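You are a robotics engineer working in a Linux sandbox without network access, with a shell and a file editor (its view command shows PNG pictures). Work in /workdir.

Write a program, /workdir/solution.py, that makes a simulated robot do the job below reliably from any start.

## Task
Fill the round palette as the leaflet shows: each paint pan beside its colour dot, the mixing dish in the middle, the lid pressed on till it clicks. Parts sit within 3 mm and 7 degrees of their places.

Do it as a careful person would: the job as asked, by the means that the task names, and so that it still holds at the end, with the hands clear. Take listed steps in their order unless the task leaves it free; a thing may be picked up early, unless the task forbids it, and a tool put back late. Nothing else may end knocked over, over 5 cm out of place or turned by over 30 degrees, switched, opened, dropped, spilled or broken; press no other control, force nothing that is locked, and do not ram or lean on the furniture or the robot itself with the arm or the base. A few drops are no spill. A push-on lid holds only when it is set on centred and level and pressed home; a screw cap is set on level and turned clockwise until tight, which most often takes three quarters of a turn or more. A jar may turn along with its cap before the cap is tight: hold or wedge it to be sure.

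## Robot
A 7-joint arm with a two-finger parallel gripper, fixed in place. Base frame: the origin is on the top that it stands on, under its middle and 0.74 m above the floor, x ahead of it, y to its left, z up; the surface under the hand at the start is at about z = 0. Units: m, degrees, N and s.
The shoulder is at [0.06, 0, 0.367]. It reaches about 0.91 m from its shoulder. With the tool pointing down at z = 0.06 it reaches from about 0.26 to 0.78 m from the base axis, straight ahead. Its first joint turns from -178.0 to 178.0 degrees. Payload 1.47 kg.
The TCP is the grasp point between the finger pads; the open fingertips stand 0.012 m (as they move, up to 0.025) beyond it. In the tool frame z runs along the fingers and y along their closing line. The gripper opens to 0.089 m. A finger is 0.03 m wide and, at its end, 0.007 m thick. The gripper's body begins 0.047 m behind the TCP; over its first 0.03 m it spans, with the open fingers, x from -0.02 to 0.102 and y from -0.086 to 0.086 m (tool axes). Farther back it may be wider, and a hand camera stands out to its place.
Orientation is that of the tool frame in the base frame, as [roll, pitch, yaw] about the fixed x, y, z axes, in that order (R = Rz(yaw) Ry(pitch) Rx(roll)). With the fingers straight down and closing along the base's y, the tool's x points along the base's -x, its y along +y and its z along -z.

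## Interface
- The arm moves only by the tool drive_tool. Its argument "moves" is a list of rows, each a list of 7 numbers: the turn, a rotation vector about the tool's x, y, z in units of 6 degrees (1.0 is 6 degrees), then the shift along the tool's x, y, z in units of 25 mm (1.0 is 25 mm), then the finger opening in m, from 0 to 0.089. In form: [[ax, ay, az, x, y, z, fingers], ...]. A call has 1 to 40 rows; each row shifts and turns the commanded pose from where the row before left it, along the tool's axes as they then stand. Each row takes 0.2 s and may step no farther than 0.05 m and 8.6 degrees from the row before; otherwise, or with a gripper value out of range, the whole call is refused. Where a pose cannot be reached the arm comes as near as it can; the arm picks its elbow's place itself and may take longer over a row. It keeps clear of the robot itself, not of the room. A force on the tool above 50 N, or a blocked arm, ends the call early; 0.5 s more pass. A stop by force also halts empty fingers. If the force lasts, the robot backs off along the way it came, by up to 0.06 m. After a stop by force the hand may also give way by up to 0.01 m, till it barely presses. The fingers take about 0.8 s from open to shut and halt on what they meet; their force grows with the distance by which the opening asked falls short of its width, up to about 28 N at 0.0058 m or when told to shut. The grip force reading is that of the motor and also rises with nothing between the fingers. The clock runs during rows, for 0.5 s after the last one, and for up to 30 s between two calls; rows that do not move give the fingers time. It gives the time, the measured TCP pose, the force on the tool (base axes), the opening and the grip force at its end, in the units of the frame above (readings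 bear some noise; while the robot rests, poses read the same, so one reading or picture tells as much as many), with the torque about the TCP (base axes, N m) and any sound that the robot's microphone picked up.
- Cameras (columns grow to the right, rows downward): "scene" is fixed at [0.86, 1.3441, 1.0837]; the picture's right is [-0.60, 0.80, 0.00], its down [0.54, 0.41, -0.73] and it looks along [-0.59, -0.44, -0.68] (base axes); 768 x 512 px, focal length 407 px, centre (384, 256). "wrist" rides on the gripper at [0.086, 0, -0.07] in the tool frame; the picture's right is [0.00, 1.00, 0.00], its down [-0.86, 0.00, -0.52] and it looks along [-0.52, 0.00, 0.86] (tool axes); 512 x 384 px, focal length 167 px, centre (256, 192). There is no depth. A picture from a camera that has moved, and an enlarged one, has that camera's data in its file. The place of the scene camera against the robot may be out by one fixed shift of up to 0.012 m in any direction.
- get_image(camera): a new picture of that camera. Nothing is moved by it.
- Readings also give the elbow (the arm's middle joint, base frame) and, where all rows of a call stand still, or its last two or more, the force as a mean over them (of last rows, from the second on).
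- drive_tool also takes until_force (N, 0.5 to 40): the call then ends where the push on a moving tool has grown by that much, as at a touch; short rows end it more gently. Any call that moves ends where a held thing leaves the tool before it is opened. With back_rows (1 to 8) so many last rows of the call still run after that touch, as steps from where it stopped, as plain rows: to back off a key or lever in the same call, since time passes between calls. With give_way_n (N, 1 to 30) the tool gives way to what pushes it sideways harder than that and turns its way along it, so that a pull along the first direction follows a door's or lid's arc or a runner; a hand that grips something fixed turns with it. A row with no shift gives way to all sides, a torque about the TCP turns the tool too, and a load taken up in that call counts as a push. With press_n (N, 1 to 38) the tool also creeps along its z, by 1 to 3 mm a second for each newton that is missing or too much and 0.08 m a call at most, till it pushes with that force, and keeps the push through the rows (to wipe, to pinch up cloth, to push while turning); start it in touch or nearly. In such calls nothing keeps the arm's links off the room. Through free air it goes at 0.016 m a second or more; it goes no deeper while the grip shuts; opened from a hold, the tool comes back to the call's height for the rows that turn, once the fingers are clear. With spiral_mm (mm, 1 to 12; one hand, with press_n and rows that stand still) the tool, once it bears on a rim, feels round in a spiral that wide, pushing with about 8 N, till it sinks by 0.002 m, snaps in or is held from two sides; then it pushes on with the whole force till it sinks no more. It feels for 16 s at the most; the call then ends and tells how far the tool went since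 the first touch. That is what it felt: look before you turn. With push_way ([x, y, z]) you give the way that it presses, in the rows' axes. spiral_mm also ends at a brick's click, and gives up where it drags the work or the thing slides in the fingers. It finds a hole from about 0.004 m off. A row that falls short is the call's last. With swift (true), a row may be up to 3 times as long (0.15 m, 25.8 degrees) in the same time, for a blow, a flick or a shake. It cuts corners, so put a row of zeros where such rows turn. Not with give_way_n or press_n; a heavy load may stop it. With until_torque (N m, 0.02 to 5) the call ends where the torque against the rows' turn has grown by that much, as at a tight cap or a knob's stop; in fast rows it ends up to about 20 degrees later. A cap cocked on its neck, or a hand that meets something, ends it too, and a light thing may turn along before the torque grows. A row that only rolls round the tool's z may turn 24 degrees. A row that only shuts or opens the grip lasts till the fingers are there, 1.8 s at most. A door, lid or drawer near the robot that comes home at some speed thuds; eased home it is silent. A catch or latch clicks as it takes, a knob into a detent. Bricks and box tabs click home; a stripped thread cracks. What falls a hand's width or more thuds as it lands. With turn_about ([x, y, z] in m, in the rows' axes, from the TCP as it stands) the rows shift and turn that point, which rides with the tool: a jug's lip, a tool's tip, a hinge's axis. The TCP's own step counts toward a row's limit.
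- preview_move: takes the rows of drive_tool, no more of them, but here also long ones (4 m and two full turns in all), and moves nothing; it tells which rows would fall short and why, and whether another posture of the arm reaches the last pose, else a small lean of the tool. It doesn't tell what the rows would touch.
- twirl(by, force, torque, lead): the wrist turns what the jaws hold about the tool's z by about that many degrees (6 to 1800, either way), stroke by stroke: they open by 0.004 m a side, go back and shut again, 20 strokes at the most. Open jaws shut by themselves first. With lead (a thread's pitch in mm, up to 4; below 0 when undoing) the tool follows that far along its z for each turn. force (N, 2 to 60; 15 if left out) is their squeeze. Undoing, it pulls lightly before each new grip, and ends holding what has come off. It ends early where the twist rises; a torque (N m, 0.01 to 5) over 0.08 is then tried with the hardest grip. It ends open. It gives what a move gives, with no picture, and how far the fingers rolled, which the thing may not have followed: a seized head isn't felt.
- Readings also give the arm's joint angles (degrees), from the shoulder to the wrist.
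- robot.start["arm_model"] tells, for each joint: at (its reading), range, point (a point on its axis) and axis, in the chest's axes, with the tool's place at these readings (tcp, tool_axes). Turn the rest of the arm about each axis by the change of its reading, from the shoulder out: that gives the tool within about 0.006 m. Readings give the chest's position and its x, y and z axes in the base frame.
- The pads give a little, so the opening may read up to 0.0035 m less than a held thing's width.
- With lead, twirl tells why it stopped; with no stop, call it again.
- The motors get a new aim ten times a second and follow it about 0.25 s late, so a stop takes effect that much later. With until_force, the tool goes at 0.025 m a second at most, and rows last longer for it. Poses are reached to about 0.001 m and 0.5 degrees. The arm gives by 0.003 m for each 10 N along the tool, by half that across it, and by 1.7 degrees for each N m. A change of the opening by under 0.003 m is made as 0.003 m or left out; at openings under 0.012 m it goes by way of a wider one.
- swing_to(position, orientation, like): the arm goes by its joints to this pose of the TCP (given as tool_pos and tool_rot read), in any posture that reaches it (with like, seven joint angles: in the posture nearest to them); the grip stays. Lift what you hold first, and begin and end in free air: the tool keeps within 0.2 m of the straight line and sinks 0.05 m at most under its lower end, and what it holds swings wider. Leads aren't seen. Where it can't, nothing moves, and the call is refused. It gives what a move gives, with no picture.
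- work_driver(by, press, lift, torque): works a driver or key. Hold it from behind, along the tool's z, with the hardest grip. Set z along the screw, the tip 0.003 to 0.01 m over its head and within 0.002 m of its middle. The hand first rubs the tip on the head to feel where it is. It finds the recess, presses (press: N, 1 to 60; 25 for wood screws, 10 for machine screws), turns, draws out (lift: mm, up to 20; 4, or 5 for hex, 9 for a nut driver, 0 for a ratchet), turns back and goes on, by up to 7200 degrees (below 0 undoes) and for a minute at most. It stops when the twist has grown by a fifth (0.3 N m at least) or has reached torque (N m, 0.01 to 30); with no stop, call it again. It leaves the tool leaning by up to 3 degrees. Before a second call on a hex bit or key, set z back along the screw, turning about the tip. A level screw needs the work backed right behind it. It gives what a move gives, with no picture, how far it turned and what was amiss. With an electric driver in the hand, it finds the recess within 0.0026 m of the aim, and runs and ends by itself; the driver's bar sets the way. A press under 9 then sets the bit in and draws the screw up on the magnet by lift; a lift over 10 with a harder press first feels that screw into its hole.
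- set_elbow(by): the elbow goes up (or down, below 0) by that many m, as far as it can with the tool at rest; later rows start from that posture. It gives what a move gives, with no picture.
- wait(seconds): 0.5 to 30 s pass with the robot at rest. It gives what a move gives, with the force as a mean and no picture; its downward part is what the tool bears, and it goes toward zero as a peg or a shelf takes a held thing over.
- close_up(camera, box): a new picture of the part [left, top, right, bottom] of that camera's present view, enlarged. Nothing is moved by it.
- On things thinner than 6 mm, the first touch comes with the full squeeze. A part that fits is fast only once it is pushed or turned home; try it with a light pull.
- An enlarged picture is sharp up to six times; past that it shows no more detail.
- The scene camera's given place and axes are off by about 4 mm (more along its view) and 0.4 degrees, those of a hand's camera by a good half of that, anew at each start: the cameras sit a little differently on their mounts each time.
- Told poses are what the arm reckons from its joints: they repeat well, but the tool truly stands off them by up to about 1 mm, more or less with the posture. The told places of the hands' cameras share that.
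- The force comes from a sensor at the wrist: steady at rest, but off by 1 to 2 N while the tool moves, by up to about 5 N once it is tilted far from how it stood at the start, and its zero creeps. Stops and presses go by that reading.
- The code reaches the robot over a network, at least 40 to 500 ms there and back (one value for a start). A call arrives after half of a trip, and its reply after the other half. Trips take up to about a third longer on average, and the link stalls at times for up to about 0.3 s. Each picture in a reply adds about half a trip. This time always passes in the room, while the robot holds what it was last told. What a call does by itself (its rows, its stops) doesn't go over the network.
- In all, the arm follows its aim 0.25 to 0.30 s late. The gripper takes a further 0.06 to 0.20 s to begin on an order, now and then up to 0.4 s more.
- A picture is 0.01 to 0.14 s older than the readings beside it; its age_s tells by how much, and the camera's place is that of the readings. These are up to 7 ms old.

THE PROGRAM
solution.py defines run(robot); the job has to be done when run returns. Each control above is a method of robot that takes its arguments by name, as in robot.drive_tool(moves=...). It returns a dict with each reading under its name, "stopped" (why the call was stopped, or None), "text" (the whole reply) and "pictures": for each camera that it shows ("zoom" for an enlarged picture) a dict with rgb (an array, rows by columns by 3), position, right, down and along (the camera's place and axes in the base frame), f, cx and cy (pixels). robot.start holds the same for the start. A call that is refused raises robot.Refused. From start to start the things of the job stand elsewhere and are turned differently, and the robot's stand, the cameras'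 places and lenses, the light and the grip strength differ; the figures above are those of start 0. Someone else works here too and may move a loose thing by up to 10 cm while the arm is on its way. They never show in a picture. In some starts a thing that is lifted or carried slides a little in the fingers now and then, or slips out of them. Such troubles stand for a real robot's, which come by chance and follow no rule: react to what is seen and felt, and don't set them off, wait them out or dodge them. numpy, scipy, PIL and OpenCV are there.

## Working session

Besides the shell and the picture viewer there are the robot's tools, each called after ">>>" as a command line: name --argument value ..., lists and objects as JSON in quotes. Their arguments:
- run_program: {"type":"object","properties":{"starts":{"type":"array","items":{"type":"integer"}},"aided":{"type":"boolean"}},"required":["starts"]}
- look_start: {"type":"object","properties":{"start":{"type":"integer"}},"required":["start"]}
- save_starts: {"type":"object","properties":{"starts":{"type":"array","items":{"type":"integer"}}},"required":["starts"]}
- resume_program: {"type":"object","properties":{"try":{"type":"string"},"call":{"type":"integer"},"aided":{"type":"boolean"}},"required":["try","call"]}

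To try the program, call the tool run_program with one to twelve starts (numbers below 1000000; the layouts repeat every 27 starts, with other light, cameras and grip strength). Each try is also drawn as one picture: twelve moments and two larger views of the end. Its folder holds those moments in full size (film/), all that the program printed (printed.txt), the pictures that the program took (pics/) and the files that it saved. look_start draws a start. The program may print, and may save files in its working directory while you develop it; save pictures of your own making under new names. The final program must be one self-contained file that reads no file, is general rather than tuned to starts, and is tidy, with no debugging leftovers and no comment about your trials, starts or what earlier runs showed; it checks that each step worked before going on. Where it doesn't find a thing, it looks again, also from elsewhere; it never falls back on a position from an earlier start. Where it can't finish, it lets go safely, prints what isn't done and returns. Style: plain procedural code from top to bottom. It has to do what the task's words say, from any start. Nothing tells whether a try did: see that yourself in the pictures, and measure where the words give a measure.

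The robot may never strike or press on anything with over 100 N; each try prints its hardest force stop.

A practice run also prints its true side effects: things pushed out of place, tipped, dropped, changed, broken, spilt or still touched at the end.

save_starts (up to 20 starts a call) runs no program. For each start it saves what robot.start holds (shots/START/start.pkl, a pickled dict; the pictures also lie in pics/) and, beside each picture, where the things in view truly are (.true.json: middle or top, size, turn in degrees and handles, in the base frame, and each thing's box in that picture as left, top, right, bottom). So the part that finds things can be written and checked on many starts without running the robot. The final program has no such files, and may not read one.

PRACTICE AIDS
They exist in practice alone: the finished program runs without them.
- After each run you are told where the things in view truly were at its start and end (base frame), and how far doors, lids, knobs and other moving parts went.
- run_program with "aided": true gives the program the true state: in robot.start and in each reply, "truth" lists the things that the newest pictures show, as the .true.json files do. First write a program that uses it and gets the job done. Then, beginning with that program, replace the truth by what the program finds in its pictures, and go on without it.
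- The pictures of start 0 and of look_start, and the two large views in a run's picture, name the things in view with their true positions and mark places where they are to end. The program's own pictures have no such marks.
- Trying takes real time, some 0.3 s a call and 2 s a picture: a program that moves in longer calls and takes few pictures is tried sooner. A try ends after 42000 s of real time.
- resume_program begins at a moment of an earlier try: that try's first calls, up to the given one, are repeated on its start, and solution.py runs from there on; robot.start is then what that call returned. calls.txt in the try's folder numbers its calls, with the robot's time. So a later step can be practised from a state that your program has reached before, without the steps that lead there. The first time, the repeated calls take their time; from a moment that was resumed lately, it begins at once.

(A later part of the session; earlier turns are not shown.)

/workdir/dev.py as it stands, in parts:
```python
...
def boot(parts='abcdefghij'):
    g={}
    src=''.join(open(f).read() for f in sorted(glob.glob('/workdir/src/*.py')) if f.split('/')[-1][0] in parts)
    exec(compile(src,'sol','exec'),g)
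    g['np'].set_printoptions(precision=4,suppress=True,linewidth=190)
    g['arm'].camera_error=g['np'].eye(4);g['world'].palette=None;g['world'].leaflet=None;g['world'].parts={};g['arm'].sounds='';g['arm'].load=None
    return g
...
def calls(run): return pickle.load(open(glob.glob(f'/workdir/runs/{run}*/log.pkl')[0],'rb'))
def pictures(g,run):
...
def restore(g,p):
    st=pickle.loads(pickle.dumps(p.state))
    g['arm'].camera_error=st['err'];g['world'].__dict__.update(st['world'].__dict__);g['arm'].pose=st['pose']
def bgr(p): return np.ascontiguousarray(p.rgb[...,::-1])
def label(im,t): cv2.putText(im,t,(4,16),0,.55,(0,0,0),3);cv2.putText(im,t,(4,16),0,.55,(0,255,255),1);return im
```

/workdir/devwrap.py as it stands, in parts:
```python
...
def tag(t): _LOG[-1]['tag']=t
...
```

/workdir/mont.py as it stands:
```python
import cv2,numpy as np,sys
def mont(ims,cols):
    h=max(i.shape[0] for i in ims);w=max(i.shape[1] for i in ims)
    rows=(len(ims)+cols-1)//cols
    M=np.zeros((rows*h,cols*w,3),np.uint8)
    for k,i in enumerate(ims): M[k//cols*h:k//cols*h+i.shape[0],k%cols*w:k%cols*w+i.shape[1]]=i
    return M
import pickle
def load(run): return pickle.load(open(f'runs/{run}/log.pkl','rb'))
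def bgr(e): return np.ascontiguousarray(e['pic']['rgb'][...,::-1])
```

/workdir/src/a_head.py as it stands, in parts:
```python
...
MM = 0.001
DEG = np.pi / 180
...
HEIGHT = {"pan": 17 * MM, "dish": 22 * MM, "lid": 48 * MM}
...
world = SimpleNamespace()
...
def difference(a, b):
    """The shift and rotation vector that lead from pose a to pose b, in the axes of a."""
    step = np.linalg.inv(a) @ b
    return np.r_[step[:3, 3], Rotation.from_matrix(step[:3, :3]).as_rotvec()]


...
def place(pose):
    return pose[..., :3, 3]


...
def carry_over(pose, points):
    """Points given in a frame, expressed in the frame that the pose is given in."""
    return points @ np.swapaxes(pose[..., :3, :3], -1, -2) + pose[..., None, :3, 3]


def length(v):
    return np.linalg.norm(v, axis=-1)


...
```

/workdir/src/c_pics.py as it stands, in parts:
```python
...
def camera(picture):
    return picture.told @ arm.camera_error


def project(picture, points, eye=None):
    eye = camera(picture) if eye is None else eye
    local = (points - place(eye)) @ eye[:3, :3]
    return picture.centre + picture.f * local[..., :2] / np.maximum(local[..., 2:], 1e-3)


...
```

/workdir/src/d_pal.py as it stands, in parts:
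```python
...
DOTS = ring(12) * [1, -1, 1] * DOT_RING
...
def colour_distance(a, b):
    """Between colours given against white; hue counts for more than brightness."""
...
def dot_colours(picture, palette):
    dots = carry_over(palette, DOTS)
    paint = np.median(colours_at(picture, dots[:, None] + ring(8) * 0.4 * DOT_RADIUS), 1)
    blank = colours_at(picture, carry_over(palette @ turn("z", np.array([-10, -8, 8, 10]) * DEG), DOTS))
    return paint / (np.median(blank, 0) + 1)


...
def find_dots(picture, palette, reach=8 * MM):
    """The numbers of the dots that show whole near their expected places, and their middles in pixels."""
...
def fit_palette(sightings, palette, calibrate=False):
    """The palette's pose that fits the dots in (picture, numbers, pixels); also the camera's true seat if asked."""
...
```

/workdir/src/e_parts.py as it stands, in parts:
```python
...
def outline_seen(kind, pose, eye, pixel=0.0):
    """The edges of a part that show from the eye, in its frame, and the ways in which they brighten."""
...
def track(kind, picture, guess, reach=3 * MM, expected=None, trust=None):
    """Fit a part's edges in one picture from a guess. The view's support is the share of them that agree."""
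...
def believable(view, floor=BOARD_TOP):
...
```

```bash
cd /workdir && cat runs/014_start11/notes.txt
```

```text
  42   57.3 search True calls 21
  42   57.3 plan_fetch yellow at [ 0.496 -0.194  0.027] pitch 25 cost 0.2 fits True along False skew False
  49   71.0 come_to True err [ 0.4 -1.4 -0.2] tilt 0.0/0 yaw -0.0
  53   77.2 take opening 0.0359
  55   82.7 measure_grip True change [ 0.2  0.5 -0.8 -0.3  0.9  0.2] err [-0.2 -1.   0.2] tilt 0.9/0 yaw 0.1
  59   88.8 lower True off [-0.1  0.5 -0.4 -0.1  0.2  0.2] F [0.4, 0.6, 2.6] 
  63   91.9 in_place yellow True [-0.5  0.2 -1.7 -0.3  0.8  0.1] err [ 0.  -1.5 -2. ] tilt 0.9/0 yaw -0.0
  63   91.9 plan_fetch orange at [ 0.105 -0.189  0.026] pitch 45 cost 1.7 fits True along False skew False
  68   98.8 come_to True err [-0.3 -0.8 -0.6] tilt 0.0/0 yaw -0.0
  72  105.5 take opening 0.0359
  74  111.0 measure_grip True change [ 0.8  0.3 -0.5  0.3  0.1 -0. ] err [-0.6 -0.7 -0.3] tilt 0.3/0 yaw -0.0
  78  117.9 lower True off [-0.5 -0.3 -0.3  0.3 -0.  -0. ] F [-0.1, 0.4, 1.1] stop
  82  120.7 in_place orange True [-0.2 -0.5 -1.5  0.7  0.1 -0. ] err [-0.5 -0.9 -1.8] tilt 0.7/0 yaw -0.1
  82  120.7 plan_fetch red at [ 0.576 -0.28   0.027] pitch 25 cost 0.3 fits True along False skew False
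  88  131.5 come_to True err [ 0.3 -1.6 -0.1] tilt 0.0/0 yaw -0.1
  92  137.9 take opening 0.0359
  94  143.3 measure_grip True change [-0.6  0.2 -1.   0.8  0.3 -0.6] err [-0.8 -1.6 -0.2] tilt 1.0/0 yaw -0.3
  98  149.9 lower True off [ 0.   0.3 -0.5 -0.2  0.1  0.3] F [0.1, 0.1, 0.0] stop
 102  153.6 in_place red True [ 0.4  0.  -1.5 -0.2  0.1  0.5] err [-0.2 -0.9 -1.7] tilt 0.3/0 yaw 0.4
 102  153.6 plan_fetch pink at [ 0.708 -0.199  0.027] pitch 25 cost 0.1 fits True along False skew False
 108  161.6 come_to True err [ 0.7 -1.7  0.5] tilt 0.0/0 yaw 0.2
 112  168.0 take opening 0.0359
 114  173.4 measure_grip True change [-0.  -0.1 -1.4 -0.2  1.  -0.1] err [-0.2 -1.2 -1.1] tilt 1.1/1 yaw -0.0
 118  179.3 lower True off [-0.4  0.7 -0.5 -0.   0.2 -0. ] F [-0.4, -0.1, 2.9] 
 122  182.3 in_place pink True [ 0.5  0.5 -1.2  0.6  0.2  0. ] err [-0.6 -1.9 -1.5] tilt 0.6/0 yaw -0.0
 122  182.3 plan_fetch purple at [ 0.235 -0.146  0.026] pitch 25 cost 0.4 fits True along False skew False
 127  193.8 come_to True err [ 0.4 -0.8 -0.3] tilt 0.0/0 yaw -0.1
 131  200.3 take opening 0.0359
 133  205.7 measure_grip True change [-0.2 -0.1 -0.2  0.   0.4 -0. ] err [-0.  -0.9 -0.4] tilt 0.4/0 yaw -0.2
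 137  212.2 lower True off [ 0.7 -0.3 -0.6  0.2  0.  -0.1] F [0.7, 0.1, 0.2] stop
 141  215.4 in_place purple True [ 0.7 -0.5 -1.3 -0.1  0.7 -0.1] err [-0.3 -0.8 -1.5] tilt 0.7/0 yaw -0.2
 141  215.4 plan_fetch blue at [ 0.473 -0.427  0.026] pitch 25 cost 0.1 fits True along False skew False
 146  222.7 come_to True err [ 0.1 -1.6 -0.3] tilt 0.0/0 yaw 0.1
 150  229.6 take opening 0.0359
 152  235.0 measure_grip True change [ 0.4 -0.5 -0.2  0.5 -0.1  0.1] err [ 0.7 -0.6 -0.9] tilt 0.4/0 yaw 0.1
 156  241.1 lower True off [ 0.2 -0.  -0.4  0.   0.1  0.2] F [0.9, -0.3, -0.1] stop
 160  244.0 in_place blue True [ 0.3 -0.2 -1.2  0.3  0.4  0.3] err [ 0.8 -1.4 -1.5] tilt 0.6/0 yaw 0.2
 160  244.0 plan_fetch teal at [ 0.576 -0.195  0.027] pitch 25 cost 0.4 fits True along False skew False
 167  255.1 come_to True err [ 0.6 -1.6  0.4] tilt 0.0/0 yaw -0.1
 171  261.2 take opening 0.0359
 173  267.0 measure_grip True change [ 0.3 -0.7 -0.9 -0.1 -0.3 -0.3] err [ 0.1 -0.9 -0.3] tilt 0.3/0 yaw -0.5
 177  272.9 lower True off [-0.3  0.2 -0.5 -0.1 -0.3 -0.1] F [1.2, -0.2, 0.5] stop
 181  275.9 in_place teal True [-0.3  0.6 -1.3 -0.1 -0.2  0.1] err [ 0.9 -0.2 -1.6] tilt 0.3/0 yaw 0.1
 181  275.9 plan_fetch green at [ 0.039 -0.189  0.026] pitch 25 cost 1.0 fits False along False skew False
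 188  288.7 come_to True err [-0.  -0.8  0.2] tilt 0.0/0 yaw -0.1
 192  294.9 take opening 0.0355
 194  300.3 measure_grip True change [-0.1  0.  -0.8 -0.3  0.2 -0.4] err [-0.5 -1.1 -0.1] tilt 0.3/0 yaw -0.2
 197  307.3 lower True off [ 0.5 -0.1 -0.1 -0.1 -0.1 -0.3] F [-0.7, 0.9, 0.2] stop
 200  310.1 in_place green False [ -52.7 -229.   -11.3   -0.    -0.   179.8] err [-0.6 -0.7 -0.6] tilt 0.0/0 yaw -0.2
 200  310.1 plan_fetch green at [ 0.199 -0.42   0.026] pitch 25 cost 0.1 fits True along False skew False
 206  322.1 come_to True err [-0.5 -0.6 -0.3] tilt 0.0/0 yaw -0.1
 210  328.2 take opening 0.0359
 212  336.6 measure_grip True change [ 0.8 -0.5 -0.   0.1  0.4  0. ] err [-0.3 -1.1 -0.1] tilt 0.3/0 yaw -0.3
 216  341.7 lower False off [ 1.1  0.1  5.5 -0.2 -0.2 -0.1] F [-0.1, 0.2, -0.4] stop
 220  348.4 measure_grip True change [ 0.1 -0.1 -0.2 -0.   0.3 -0. ] err [-0.6 -1.  -0.3] tilt 0.4/1 yaw -0.3
 224  354.5 lower True off [-0.4 -0.5 -0.3  0.2  0.3 -0.1] F [-0.5, 0.7, 2.4] 
 228  357.6 in_place green True [-0.3 -0.6 -1.6 -0.2  0.6 -0.2] err [-0.4 -0.8 -1.8] tilt 0.6/0 yaw -0.3
 228  357.6 plan_fetch gold at [ 0.477 -0.254  0.026] pitch 35 cost 0.5 fits True along False skew False
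 233  363.8 come_to True err [ 0.4 -1.2 -0.7] tilt 0.0/0 yaw 0.1
 237  370.2 take opening 0.0359
 239  375.6 measure_grip True change [ 0.7 -0.1  1.  -0.9 -0.3 -0.3] err [-0.  -1.5 -0.4] tilt 0.8/0 yaw 0.4
 243  382.0 lower True off [-0.3  0.3  0.1 -0.2 -0.1  0. ] F [0.1, -0.1, 0.1] stop
 247  385.0 in_place gold True [-0.2  0.2 -1.6 -0.5  0.3  0.1] err [-0.1 -0.7 -1.9] tilt 0.6/0 yaw 0.0
 247  385.0 plan_fetch brown at [ 0.647 -0.257  0.027] pitch 25 cost 0.0 fits True along False skew False
 252  391.3 come_to True err [ 0.7 -1.8  0.5] tilt 0.0/0 yaw -0.3
 256  397.7 take opening 0.0359
 258  403.1 measure_grip True change [ 0.6  0.4 -0.5  0.8 -0.  -0. ] err [ 0.6 -0.9 -0.5] tilt 0.9/0 yaw -0.2
 262  408.9 lower True off [-0.8 -0.3 -0.3  0.1 -0.2 -0.2] F [2.0, 0.0, 0.3] stop
 266  412.6 in_place brown True [-0.9 -0.7 -1.5  0.5 -0.1 -0.1] err [ 0.7 -0.7 -1.8] tilt 0.5/0 yaw -0.1
 266  412.6 plan_fetch grey at [-0.026 -0.189  0.026] pitch 25 cost 1.0 fits False along False skew False
 275  427.3 come_to True err [-0.2 -0.8 -0. ] tilt 0.0/0 yaw -0.0
 279  433.4 take TROUBLE the fingers do not close on it
 280  435.5 plan_fetch grey at [-0.025 -0.189  0.026] pitch -25 cost 1.3 fits False along False skew False
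 285  443.8 come_to True err [-0.1  0.3 -0.2] tilt 0.0/0 yaw -0.2
 289  449.9 take opening 0.0355
 291  455.4 measure_grip True change [ 0.3 -1.4  0.6  0.1 -0.1  0. ] err [-1.3 -1.4  0.8] tilt 0.3/0 yaw -0.1
 294  462.6 lower True off [ 1.4 -0.6  0.7  0.2 -0.  -0. ] F [1.0, 0.1, 0.2] stop
 297  465.6 in_place grey False [-179.1   56.1  -11.3    0.     0.    29.5] err [-0.4 -1.1 -0.6] tilt 0.0/0 yaw -0.6
 297  465.6 plan_fetch grey at [ 0.52  -0.202  0.026] pitch 25 cost 0.1 fits True along False skew False
 302  473.7 come_to True err [ 0.6 -1.1  0.4] tilt 0.1/0 yaw -0.5
 306  480.0 take opening 0.0359
 308  485.4 measure_grip True change [-1.   0.4 -1.   0.1 -0.2 -0.1] err [ 0.1 -1.4  0.6] tilt 0.1/0 yaw -0.3
 312  490.8 lower False off [ 0.7  0.6  4.5  0.1  0.  -0.1] F [-0.5, 1.1, -0.8] stop
 316  497.5 measure_grip True change [-0.1  0.1 -0.5 -0.8 -1.  -0.3] err [-0.1 -1.5 -0.7] tilt 1.2/0 yaw -0.5
 320  502.9 lower False off [-0.   1.   4.8  0.1 -0.1 -0. ] F [-0.2, 0.8, -0.1] stop
 324  509.6 measure_grip True change [0.1 0.2 0.4 0.4 0.8 0.2] err [ 0.1 -1.4 -0.5] tilt 0.9/2 yaw 0.1
 328  515.8 lower True off [ 0.2 -0.6  0.1  0.1  0.   0.3] F [0.1, 0.7, 0.0] stop
 332  519.1 in_place grey True [ 0.1 -0.7 -0.7 -0.6 -0.6  0.1] err [-0.3 -1.8 -1. ] tilt 0.8/0 yaw 0.0
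 332  519.1 plan_fetch black at [ 0.57  -0.381  0.027] pitch 25 cost 0.0 fits True along False skew False
 338  526.5 come_to True err [ 0.1 -1.6 -0.4] tilt 0.0/0 yaw 0.2
 342  533.4 take opening 0.0359
 344  538.8 measure_grip True change [-0.7  0.5 -0.8 -0.4 -0.2 -0.2] err [-0.7 -1.4 -0. ] tilt 0.4/0 yaw -0.2
 348  544.2 lower False off [-0.4  0.9  4.9 -0.1  0.2 -0.2] F [0.0, 0.9, -0.4] stop
 352  551.1 measure_grip True change [-0.3  0.2 -0.3  0.  -0.  -0.1] err [-0.3 -1.7 -0.7] tilt 0.4/1 yaw -0.3
 356  557.1 lower True off [ 0.1 -0.2 -0.4  0.3 -0.2  0.3] F [-0.4, 1.2, 2.1] 
 360  560.5 in_place black True [ 0.2 -0.1 -1.3  0.4  0.   0.5] err [-0.5 -1.5 -1.6] tilt 0.4/0 yaw 0.4
 365  565.0 inspect unseated []
 365  565.0 plan_fetch dish at [ 0.672 -0.459  0.031] pitch 25 cost 0.0 fits True along False skew False
 371  574.8 come_to True err [ 0.1 -2.   0.4] tilt 0.0/0
 375  580.9 take opening 0.0526
 377  586.3 measure_grip False change [-0.  0.  0. -0.  0. -0.] err [ 0.3 -0.5  0.1] tilt 0.1/0
 381  592.5 measure_grip False change [-0.  0.  0. -0.  0. -0.] err [ 0.6 -1.   0.8] tilt 0.2/0
 384  599.1 lower True off [-0.1  0.3  0.6 -0.1 -0.1  0. ] F [0.2, 0.4, -0.3] stop
 387  602.0 in_place dish False [-231.4   18.8  -10.9   -0.    -0.    -0. ] err [ 1.2 -1.4  0.3] tilt 0.0/0
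 387  602.0 plan_fetch dish at [ 0.54  -0.2    0.031] pitch 25 cost 0.0 fits True along False skew False
 393  611.0 come_to True err [ 0.8 -1.2 -0.7] tilt 0.1/0
 397  617.7 take opening 0.0526
 399  623.1 measure_grip True change [-0.7 -0.2  1.4  0.1  0.4  0. ] err [ 0.4 -0.7  0.9] tilt 0.5/1
 403  629.5 lower True off [ 0.1 -0.1  0.7  0.1 -0.   0.1] F [-0.1, 0.8, 0.3] stop
 407  632.7 in_place dish True [ 0.4 -0.1  0.6  0.4 -0.2  0. ] err [-0.3 -1.2  0.8] tilt 0.5/0
 412  639.1 inspect unseated []
 412  639.1 plan_fetch lid at [ 0.075 -0.344  0.056] pitch 0 cost 0.0 fits True along False skew False
 417  649.0 come_to True err [-0.8 -1.  -0.7] tilt 0.3/0
 421  655.9 take opening 0.0238
 423  661.3 measure_grip False change [ 0.  0.  0. -0. -0.  0.] err [-0.6 -1.2 -1.6] tilt 0.2/0
 427  661.3 locate_palette False moved [ 0.  0.  0.  0.  0. -0.]
 430  668.0 measure_grip True change [ 0.1  0.3  1.2  0.3 -0.7  0. ] err [-0.8 -0.6 -0.4] tilt 0.7/0
 433  674.7 lower True off [-0.1 -0.3 -0.5  0.2  0.1  0. ] F [0.4, 0.8, 2.5] 
 436  677.9 in_place lid False [ 282.  -244.2  -11.9   -0.     0.1    0. ] err [-2.2 -1.8  1.3] tilt 0.1/5
 436  677.9 plan_fetch lid at [-0.022 -0.422  0.056] pitch 0 cost 0.0 fits True along False skew False
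 441  683.5 come_to True err [-1.6 -1.6  0.2] tilt 0.3/5
 445  689.8 take opening 0.0238
 447  695.2 measure_grip False change [ 0.  0.  0. -0. -0.  0.] err [ 0.2 -2.   0.4] tilt 0.1/5
 451  701.2 measure_grip False change [ 0.  0.  0. -0. -0.  0.] err [-1.1 -1.3  0. ] tilt 0.3/4
 454  708.4 lower True off [-0.6 -0.2 -0.2  0.3  0.   0.2] F [0.3, 0.2, 1.0] stop
 457  711.4 in_place lid False [ 206.1 -238.9  -12.    -0.2   -0.2   -0. ] err [-0.9 -0.9 -0.7] tilt 0.3/0
 457  711.4 plan_fetch lid at [ 0.02  -0.36   0.056] pitch 0 cost 0.0 fits True along False skew False
 462  716.6 come_to True err [-1.  -0.8 -0.9] tilt 0.4/0
 466  723.0 take opening 0.0238
 468  728.4 measure_grip True change [-0.1 -0.3 -0.4  0.1 -0.  -0. ] err [ 0.3 -0.7 -1.4] tilt 0.1/0
 472  734.8 lower True off [-0.   0.4 -0.6 -0.1 -0.2 -0.1] F [0.1, 1.8, 1.8] 
 476  737.9 in_place lid True [ 0.2  0.1  0.7 -0.7 -0.4 -0. ] err [-0.1 -1.2 -0. ] tilt 0.8/0
 479  740.6 in_place lid True [ 0.1  0.2  0.5 -0.7 -0.6 -0. ] err [-0.1 -1.1 -0.3] tilt 0.9/0
 481  745.1 !! press<close_lid stopped in row 28: the force on the tool changed by as much as was asked; the commanded pose now lies on the row's line, as far along as the tool got snap
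 482  752.4 press 37 sounds snap
```

View /workdir/runs/014_start11/film.png

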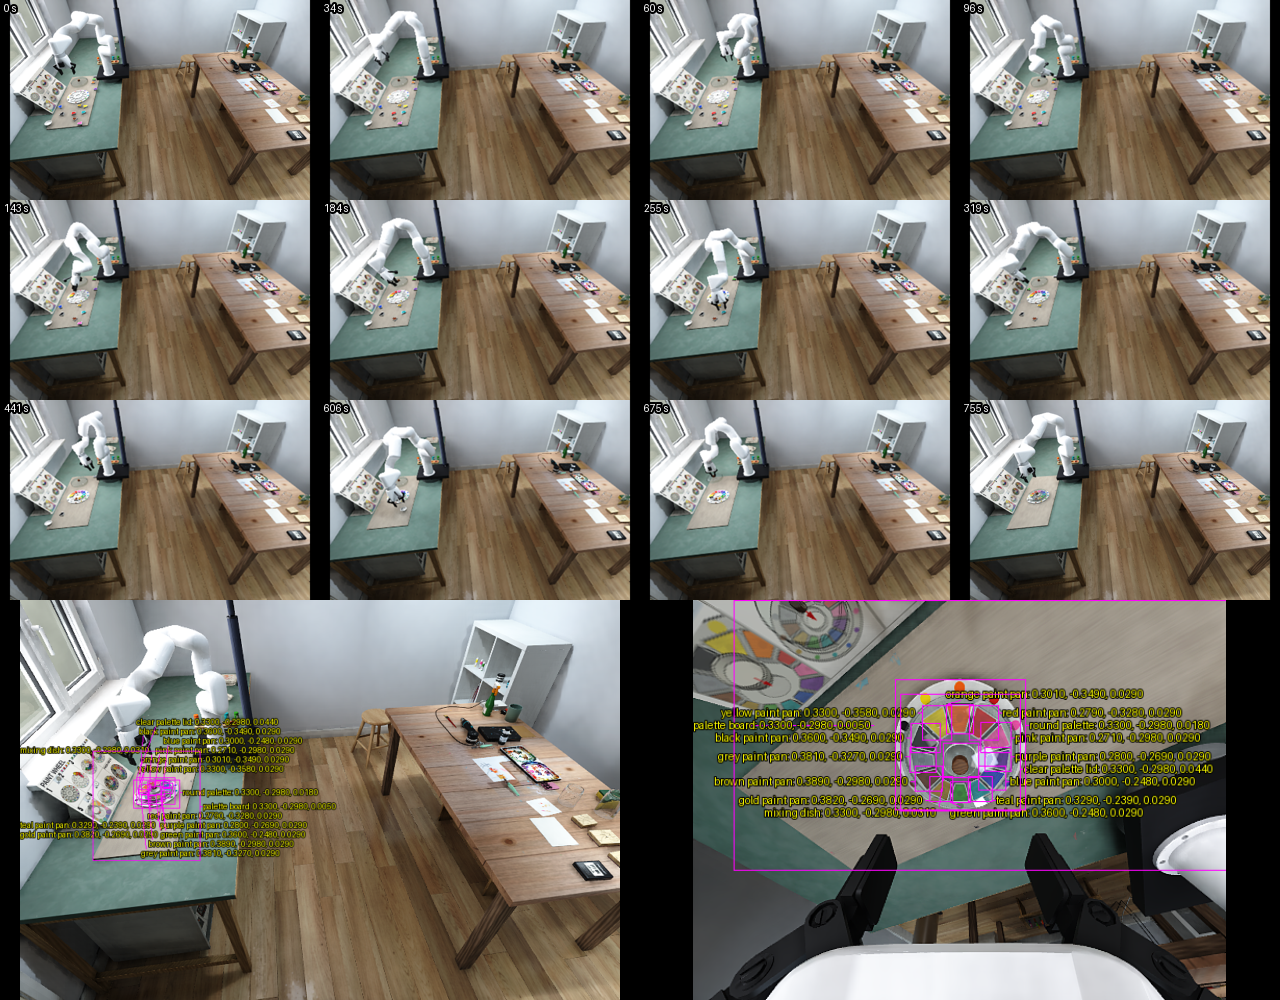

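```bash
cd /workdir && cat > t_grip.py <<'E'
from dev import *
g=boot();globals().update(g)
def draw(im,p,kind,pose,col):
    for u in project(p,carry_over(pose,outline_seen(kind,pose,place(camera(p)))[0])): cv2.circle(im,(int(round(u[0])),int(round(u[1]))),1,col,-1)
if __name__=='__main__':
  ims=[]
  for run in sys.argv[1:]:
    for p in pictures(g,run):
        st=p.state
        if st['load'] not in('dish','lid'): continue
        restore(g,p);im=bgr(p)
        if p.tag.startswith('measure_grip'):
            kind=st['load'];expected=st['pose']@np.linalg.inv(st['grip']);floor=place(expected)[2]-HEIGHT[kind]
            v=track(kind,p,expected,3*MM,expected,np.array([4*MM,4*MM,2*MM,3*DEG,3*DEG,5*DEG]))
            print(run,p.i,kind,None if v is None else (round(v.support,2),v.colour,believable(v,floor)))
            if v is not None: draw(im,p,kind,v.pose,(0,255,0))
        else:
            n,px=find_dots(p,world.palette);print(run,p.i,'dots',n)
            for u in px: cv2.circle(im,(int(round(u[0])),int(round(u[1]))),2,(0,0,0),-1)
        ims.append(label(im,f'{p.i} {p.tag[:12]}'))
  cv2.imwrite('m1.png',mont(ims[:12],4))
E
python3 t_grip.py 014; python3 - <<'E'
from dev import *
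L=calls('014')
for i in list(range(276,281))+list(range(213,217))+list(range(309,313)):
    r=L[i]['r'];print(i,L[i]['name'],r.get('tool_pos'),r.get('opening'),r.get('grasp_force'),r.get('wrist_force'),r.get('stopped'))
E
```

```text
014 377 dish (np.float64(0.81), array([2.7516, 3.171 , 1.0348], dtype=float32), np.False_)
014 378 dots [ 0  1  4  7  8  9 10 11]
014 381 dish (np.float64(0.7), array([0.7071, 0.7262, 0.7635], dtype=float32), np.False_)
014 399 dish (np.float64(0.81), array([1.285 , 2.257 , 5.3299], dtype=float32), np.True_)
014 400 dots [ 1  4  5  6  7  8  9 10]
014 423 lid (np.float64(0.62), array([2.2056, 2.0622, 1.9873], dtype=float32), np.False_)
014 424 dots [ 0  1  2  3  4  9 11]
014 425 dots [ 1  2  4  9 11]
014 426 dots [ 0  1  2  3  4  9 11]
014 427 dots [ 0  1  2  4  9 11]
014 430 lid (np.float64(0.57), array([1.0797, 0.8394, 0.6553], dtype=float32), np.True_)
014 447 lid (np.float64(0.51), array([2.2311, 2.0048, 2.1523], dtype=float32), np.False_)
014 448 dots [ 0  1  2  3  4  9 10 11]
014 451 lid (np.float64(0.5), array([0.9218, 0.7647, 0.5351], dtype=float32), np.False_)
014 468 lid (np.float64(0.61), array([2.0991, 1.6576, 1.6215], dtype=float32), np.True_)
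014 469 dots [ 0  1  2  4  5  9 10 11]
276 preview_move None None None None None
277 drive_tool [-0.022, -0.1845, 0.0465] 0.0468 0.0 [0.3, 0.6, -0.1] None
278 drive_tool [-0.022, -0.1844, 0.0465] 0.0289 17.7 [0.5, 0.6, -0.2] None
279 drive_tool [-0.022, -0.1844, 0.0465] 0.0468 0.1 [0.4, 0.7, -0.1] None
280 drive_tool [-0.0211, -0.1847, 0.1363] 0.0468 0.2 [0.3, 0.7, -0.3] None
213 close_up None None None None None
214 drive_tool [0.3571, -0.2462, 0.0864] 0.0359 23.0 [0.0, 0.1, -0.4] None
215 drive_tool [0.357, -0.2468, 0.0662] 0.0359 23.3 [0.1, 0.1, -0.1] None
216 drive_tool [0.3572, -0.2461, 0.0626] 0.0359 23.8 [-0.1, 0.2, -0.4] stopped in row 7: the force on the tool changed by as much as was asked; the commanded pose now lies on the row's line, as far along as the tool got
309 close_up None None None None None
310 drive_tool [0.3785, -0.3338, 0.0881] 0.0359 23.5 [0.8, 0.9, -0.5] None
311 drive_tool [0.3789, -0.3337, 0.0669] 0.0359 22.3 [0.2, 0.4, -0.8] None
312 drive_tool [0.3785, -0.3337, 0.0626] 0.0359 23.0 [-0.5, 1.1, -0.8] stopped in row 8: the force on the tool changed by as much as was asked; the commanded pose now lies on the row's line, as far along as the tool got
```

View /workdir/m1.png

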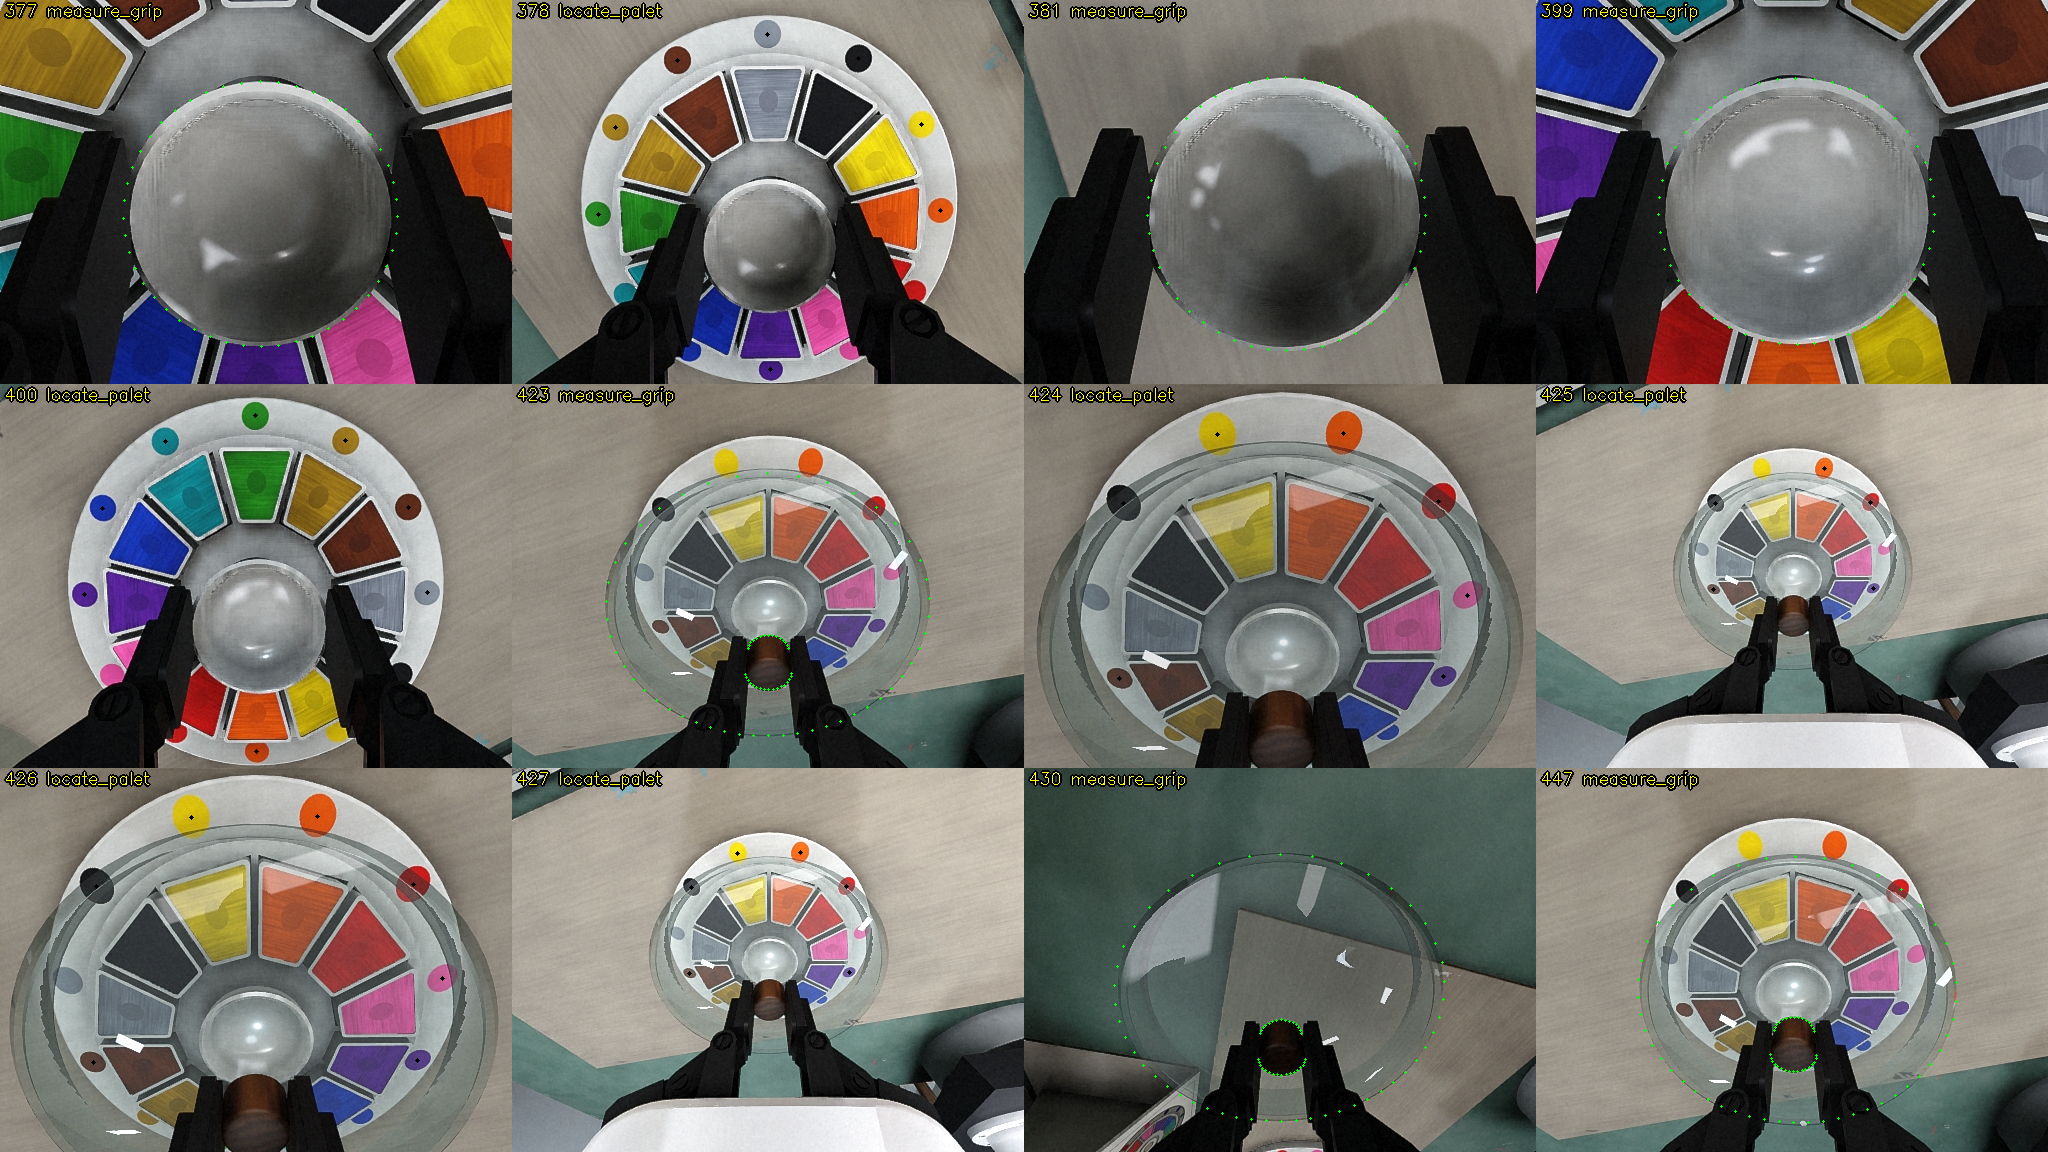

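```bash
cd /workdir && python3 - <<'E'
from dev import *
g=boot();globals().update(g)
P=pictures(g,'014')
for p in P:
    if p.i in(400,424,426,448,469,474):
        restore(g,p);n,px=find_dots(p,world.palette);pose,m=fit_palette([(p,n,px)],world.palette)
        print(p.i,p.tag,n,round(m*1000,2),(difference(world.palette,pose)*1000).round(1),colour_distance(dot_colours(p,pose),world.dot_colours)[n].round(2))
        print('    ',(length(project(p,carry_over(pose,DOTS[n]))-px)*length(place(p.told)-place(pose))/p.f*1000).round(2))
print(world.dot_colours.round(2))
ims=[label(bgr(p),f'{p.i} {p.tag}') for p in P if p.i in(186,188,194,273,275,283,285,291)]
cv2.imwrite('m1.png',mont(ims,4))
E
```

```text
400 locate_palette<deliver [ 1  4  5  6  7  8  9 10] 0.06 [-0.4 -0.3  0.   0.   0.  -0.2] [0.19 0.03 0.04 0.02 0.02 0.03 0.03 0.01]
     [0.14 0.06 0.1  0.02 0.09 0.06 0.02 0.05]
424 locate_palette<deliver [ 0  1  2  3  4  9 11] 0.06 [-0.1 -0.2  0.   0.   0.   0.3] [0.06 0.1  0.52 0.11 0.3  0.43 0.65]
     [0.05 0.05 0.09 0.05 0.11 0.06 0.05]
426 locate_palette<deliver [ 0  1  2  3  4  9 11] 0.06 [-0.1 -0.3  0.   0.   0.   0.2] [0.04 0.08 0.53 0.1  0.31 0.42 0.67]
     [0.09 0.07 0.07 0.09 0.15 0.07 0.04]
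448 locate_palette<deliver [ 0  1  2  3  4  9 10 11] 0.11 [-0.  -0.3  0.   0.   0.   0.2] [0.04 0.1  0.41 0.1  0.32 0.42 0.07 0.17]
     [0.05 0.09 0.14 0.04 0.12 0.13 0.19 0.08]
469 locate_palette<deliver [ 0  1  2  4  5  9 10 11] 0.11 [-0.2 -0.2  0.   0.   0.   0.2] [0.15 0.12 0.18 0.31 0.43 0.44 0.03 0.59]
     [0.17 0.08 0.1  0.19 0.09 0.02 0.08 0.12]
[[1.1  1.   0.08]
 [1.09 0.46 0.09]
 [0.98 0.14 0.13]
 [1.11 0.43 0.8 ]
 [0.43 0.18 0.73]
 [0.13 0.28 0.89]
 [0.1  0.69 0.74]
 [0.2  0.68 0.18]
 [0.79 0.61 0.15]
 [0.47 0.21 0.13]
 [0.62 0.66 0.72]
 [0.12 0.13 0.14]]
```

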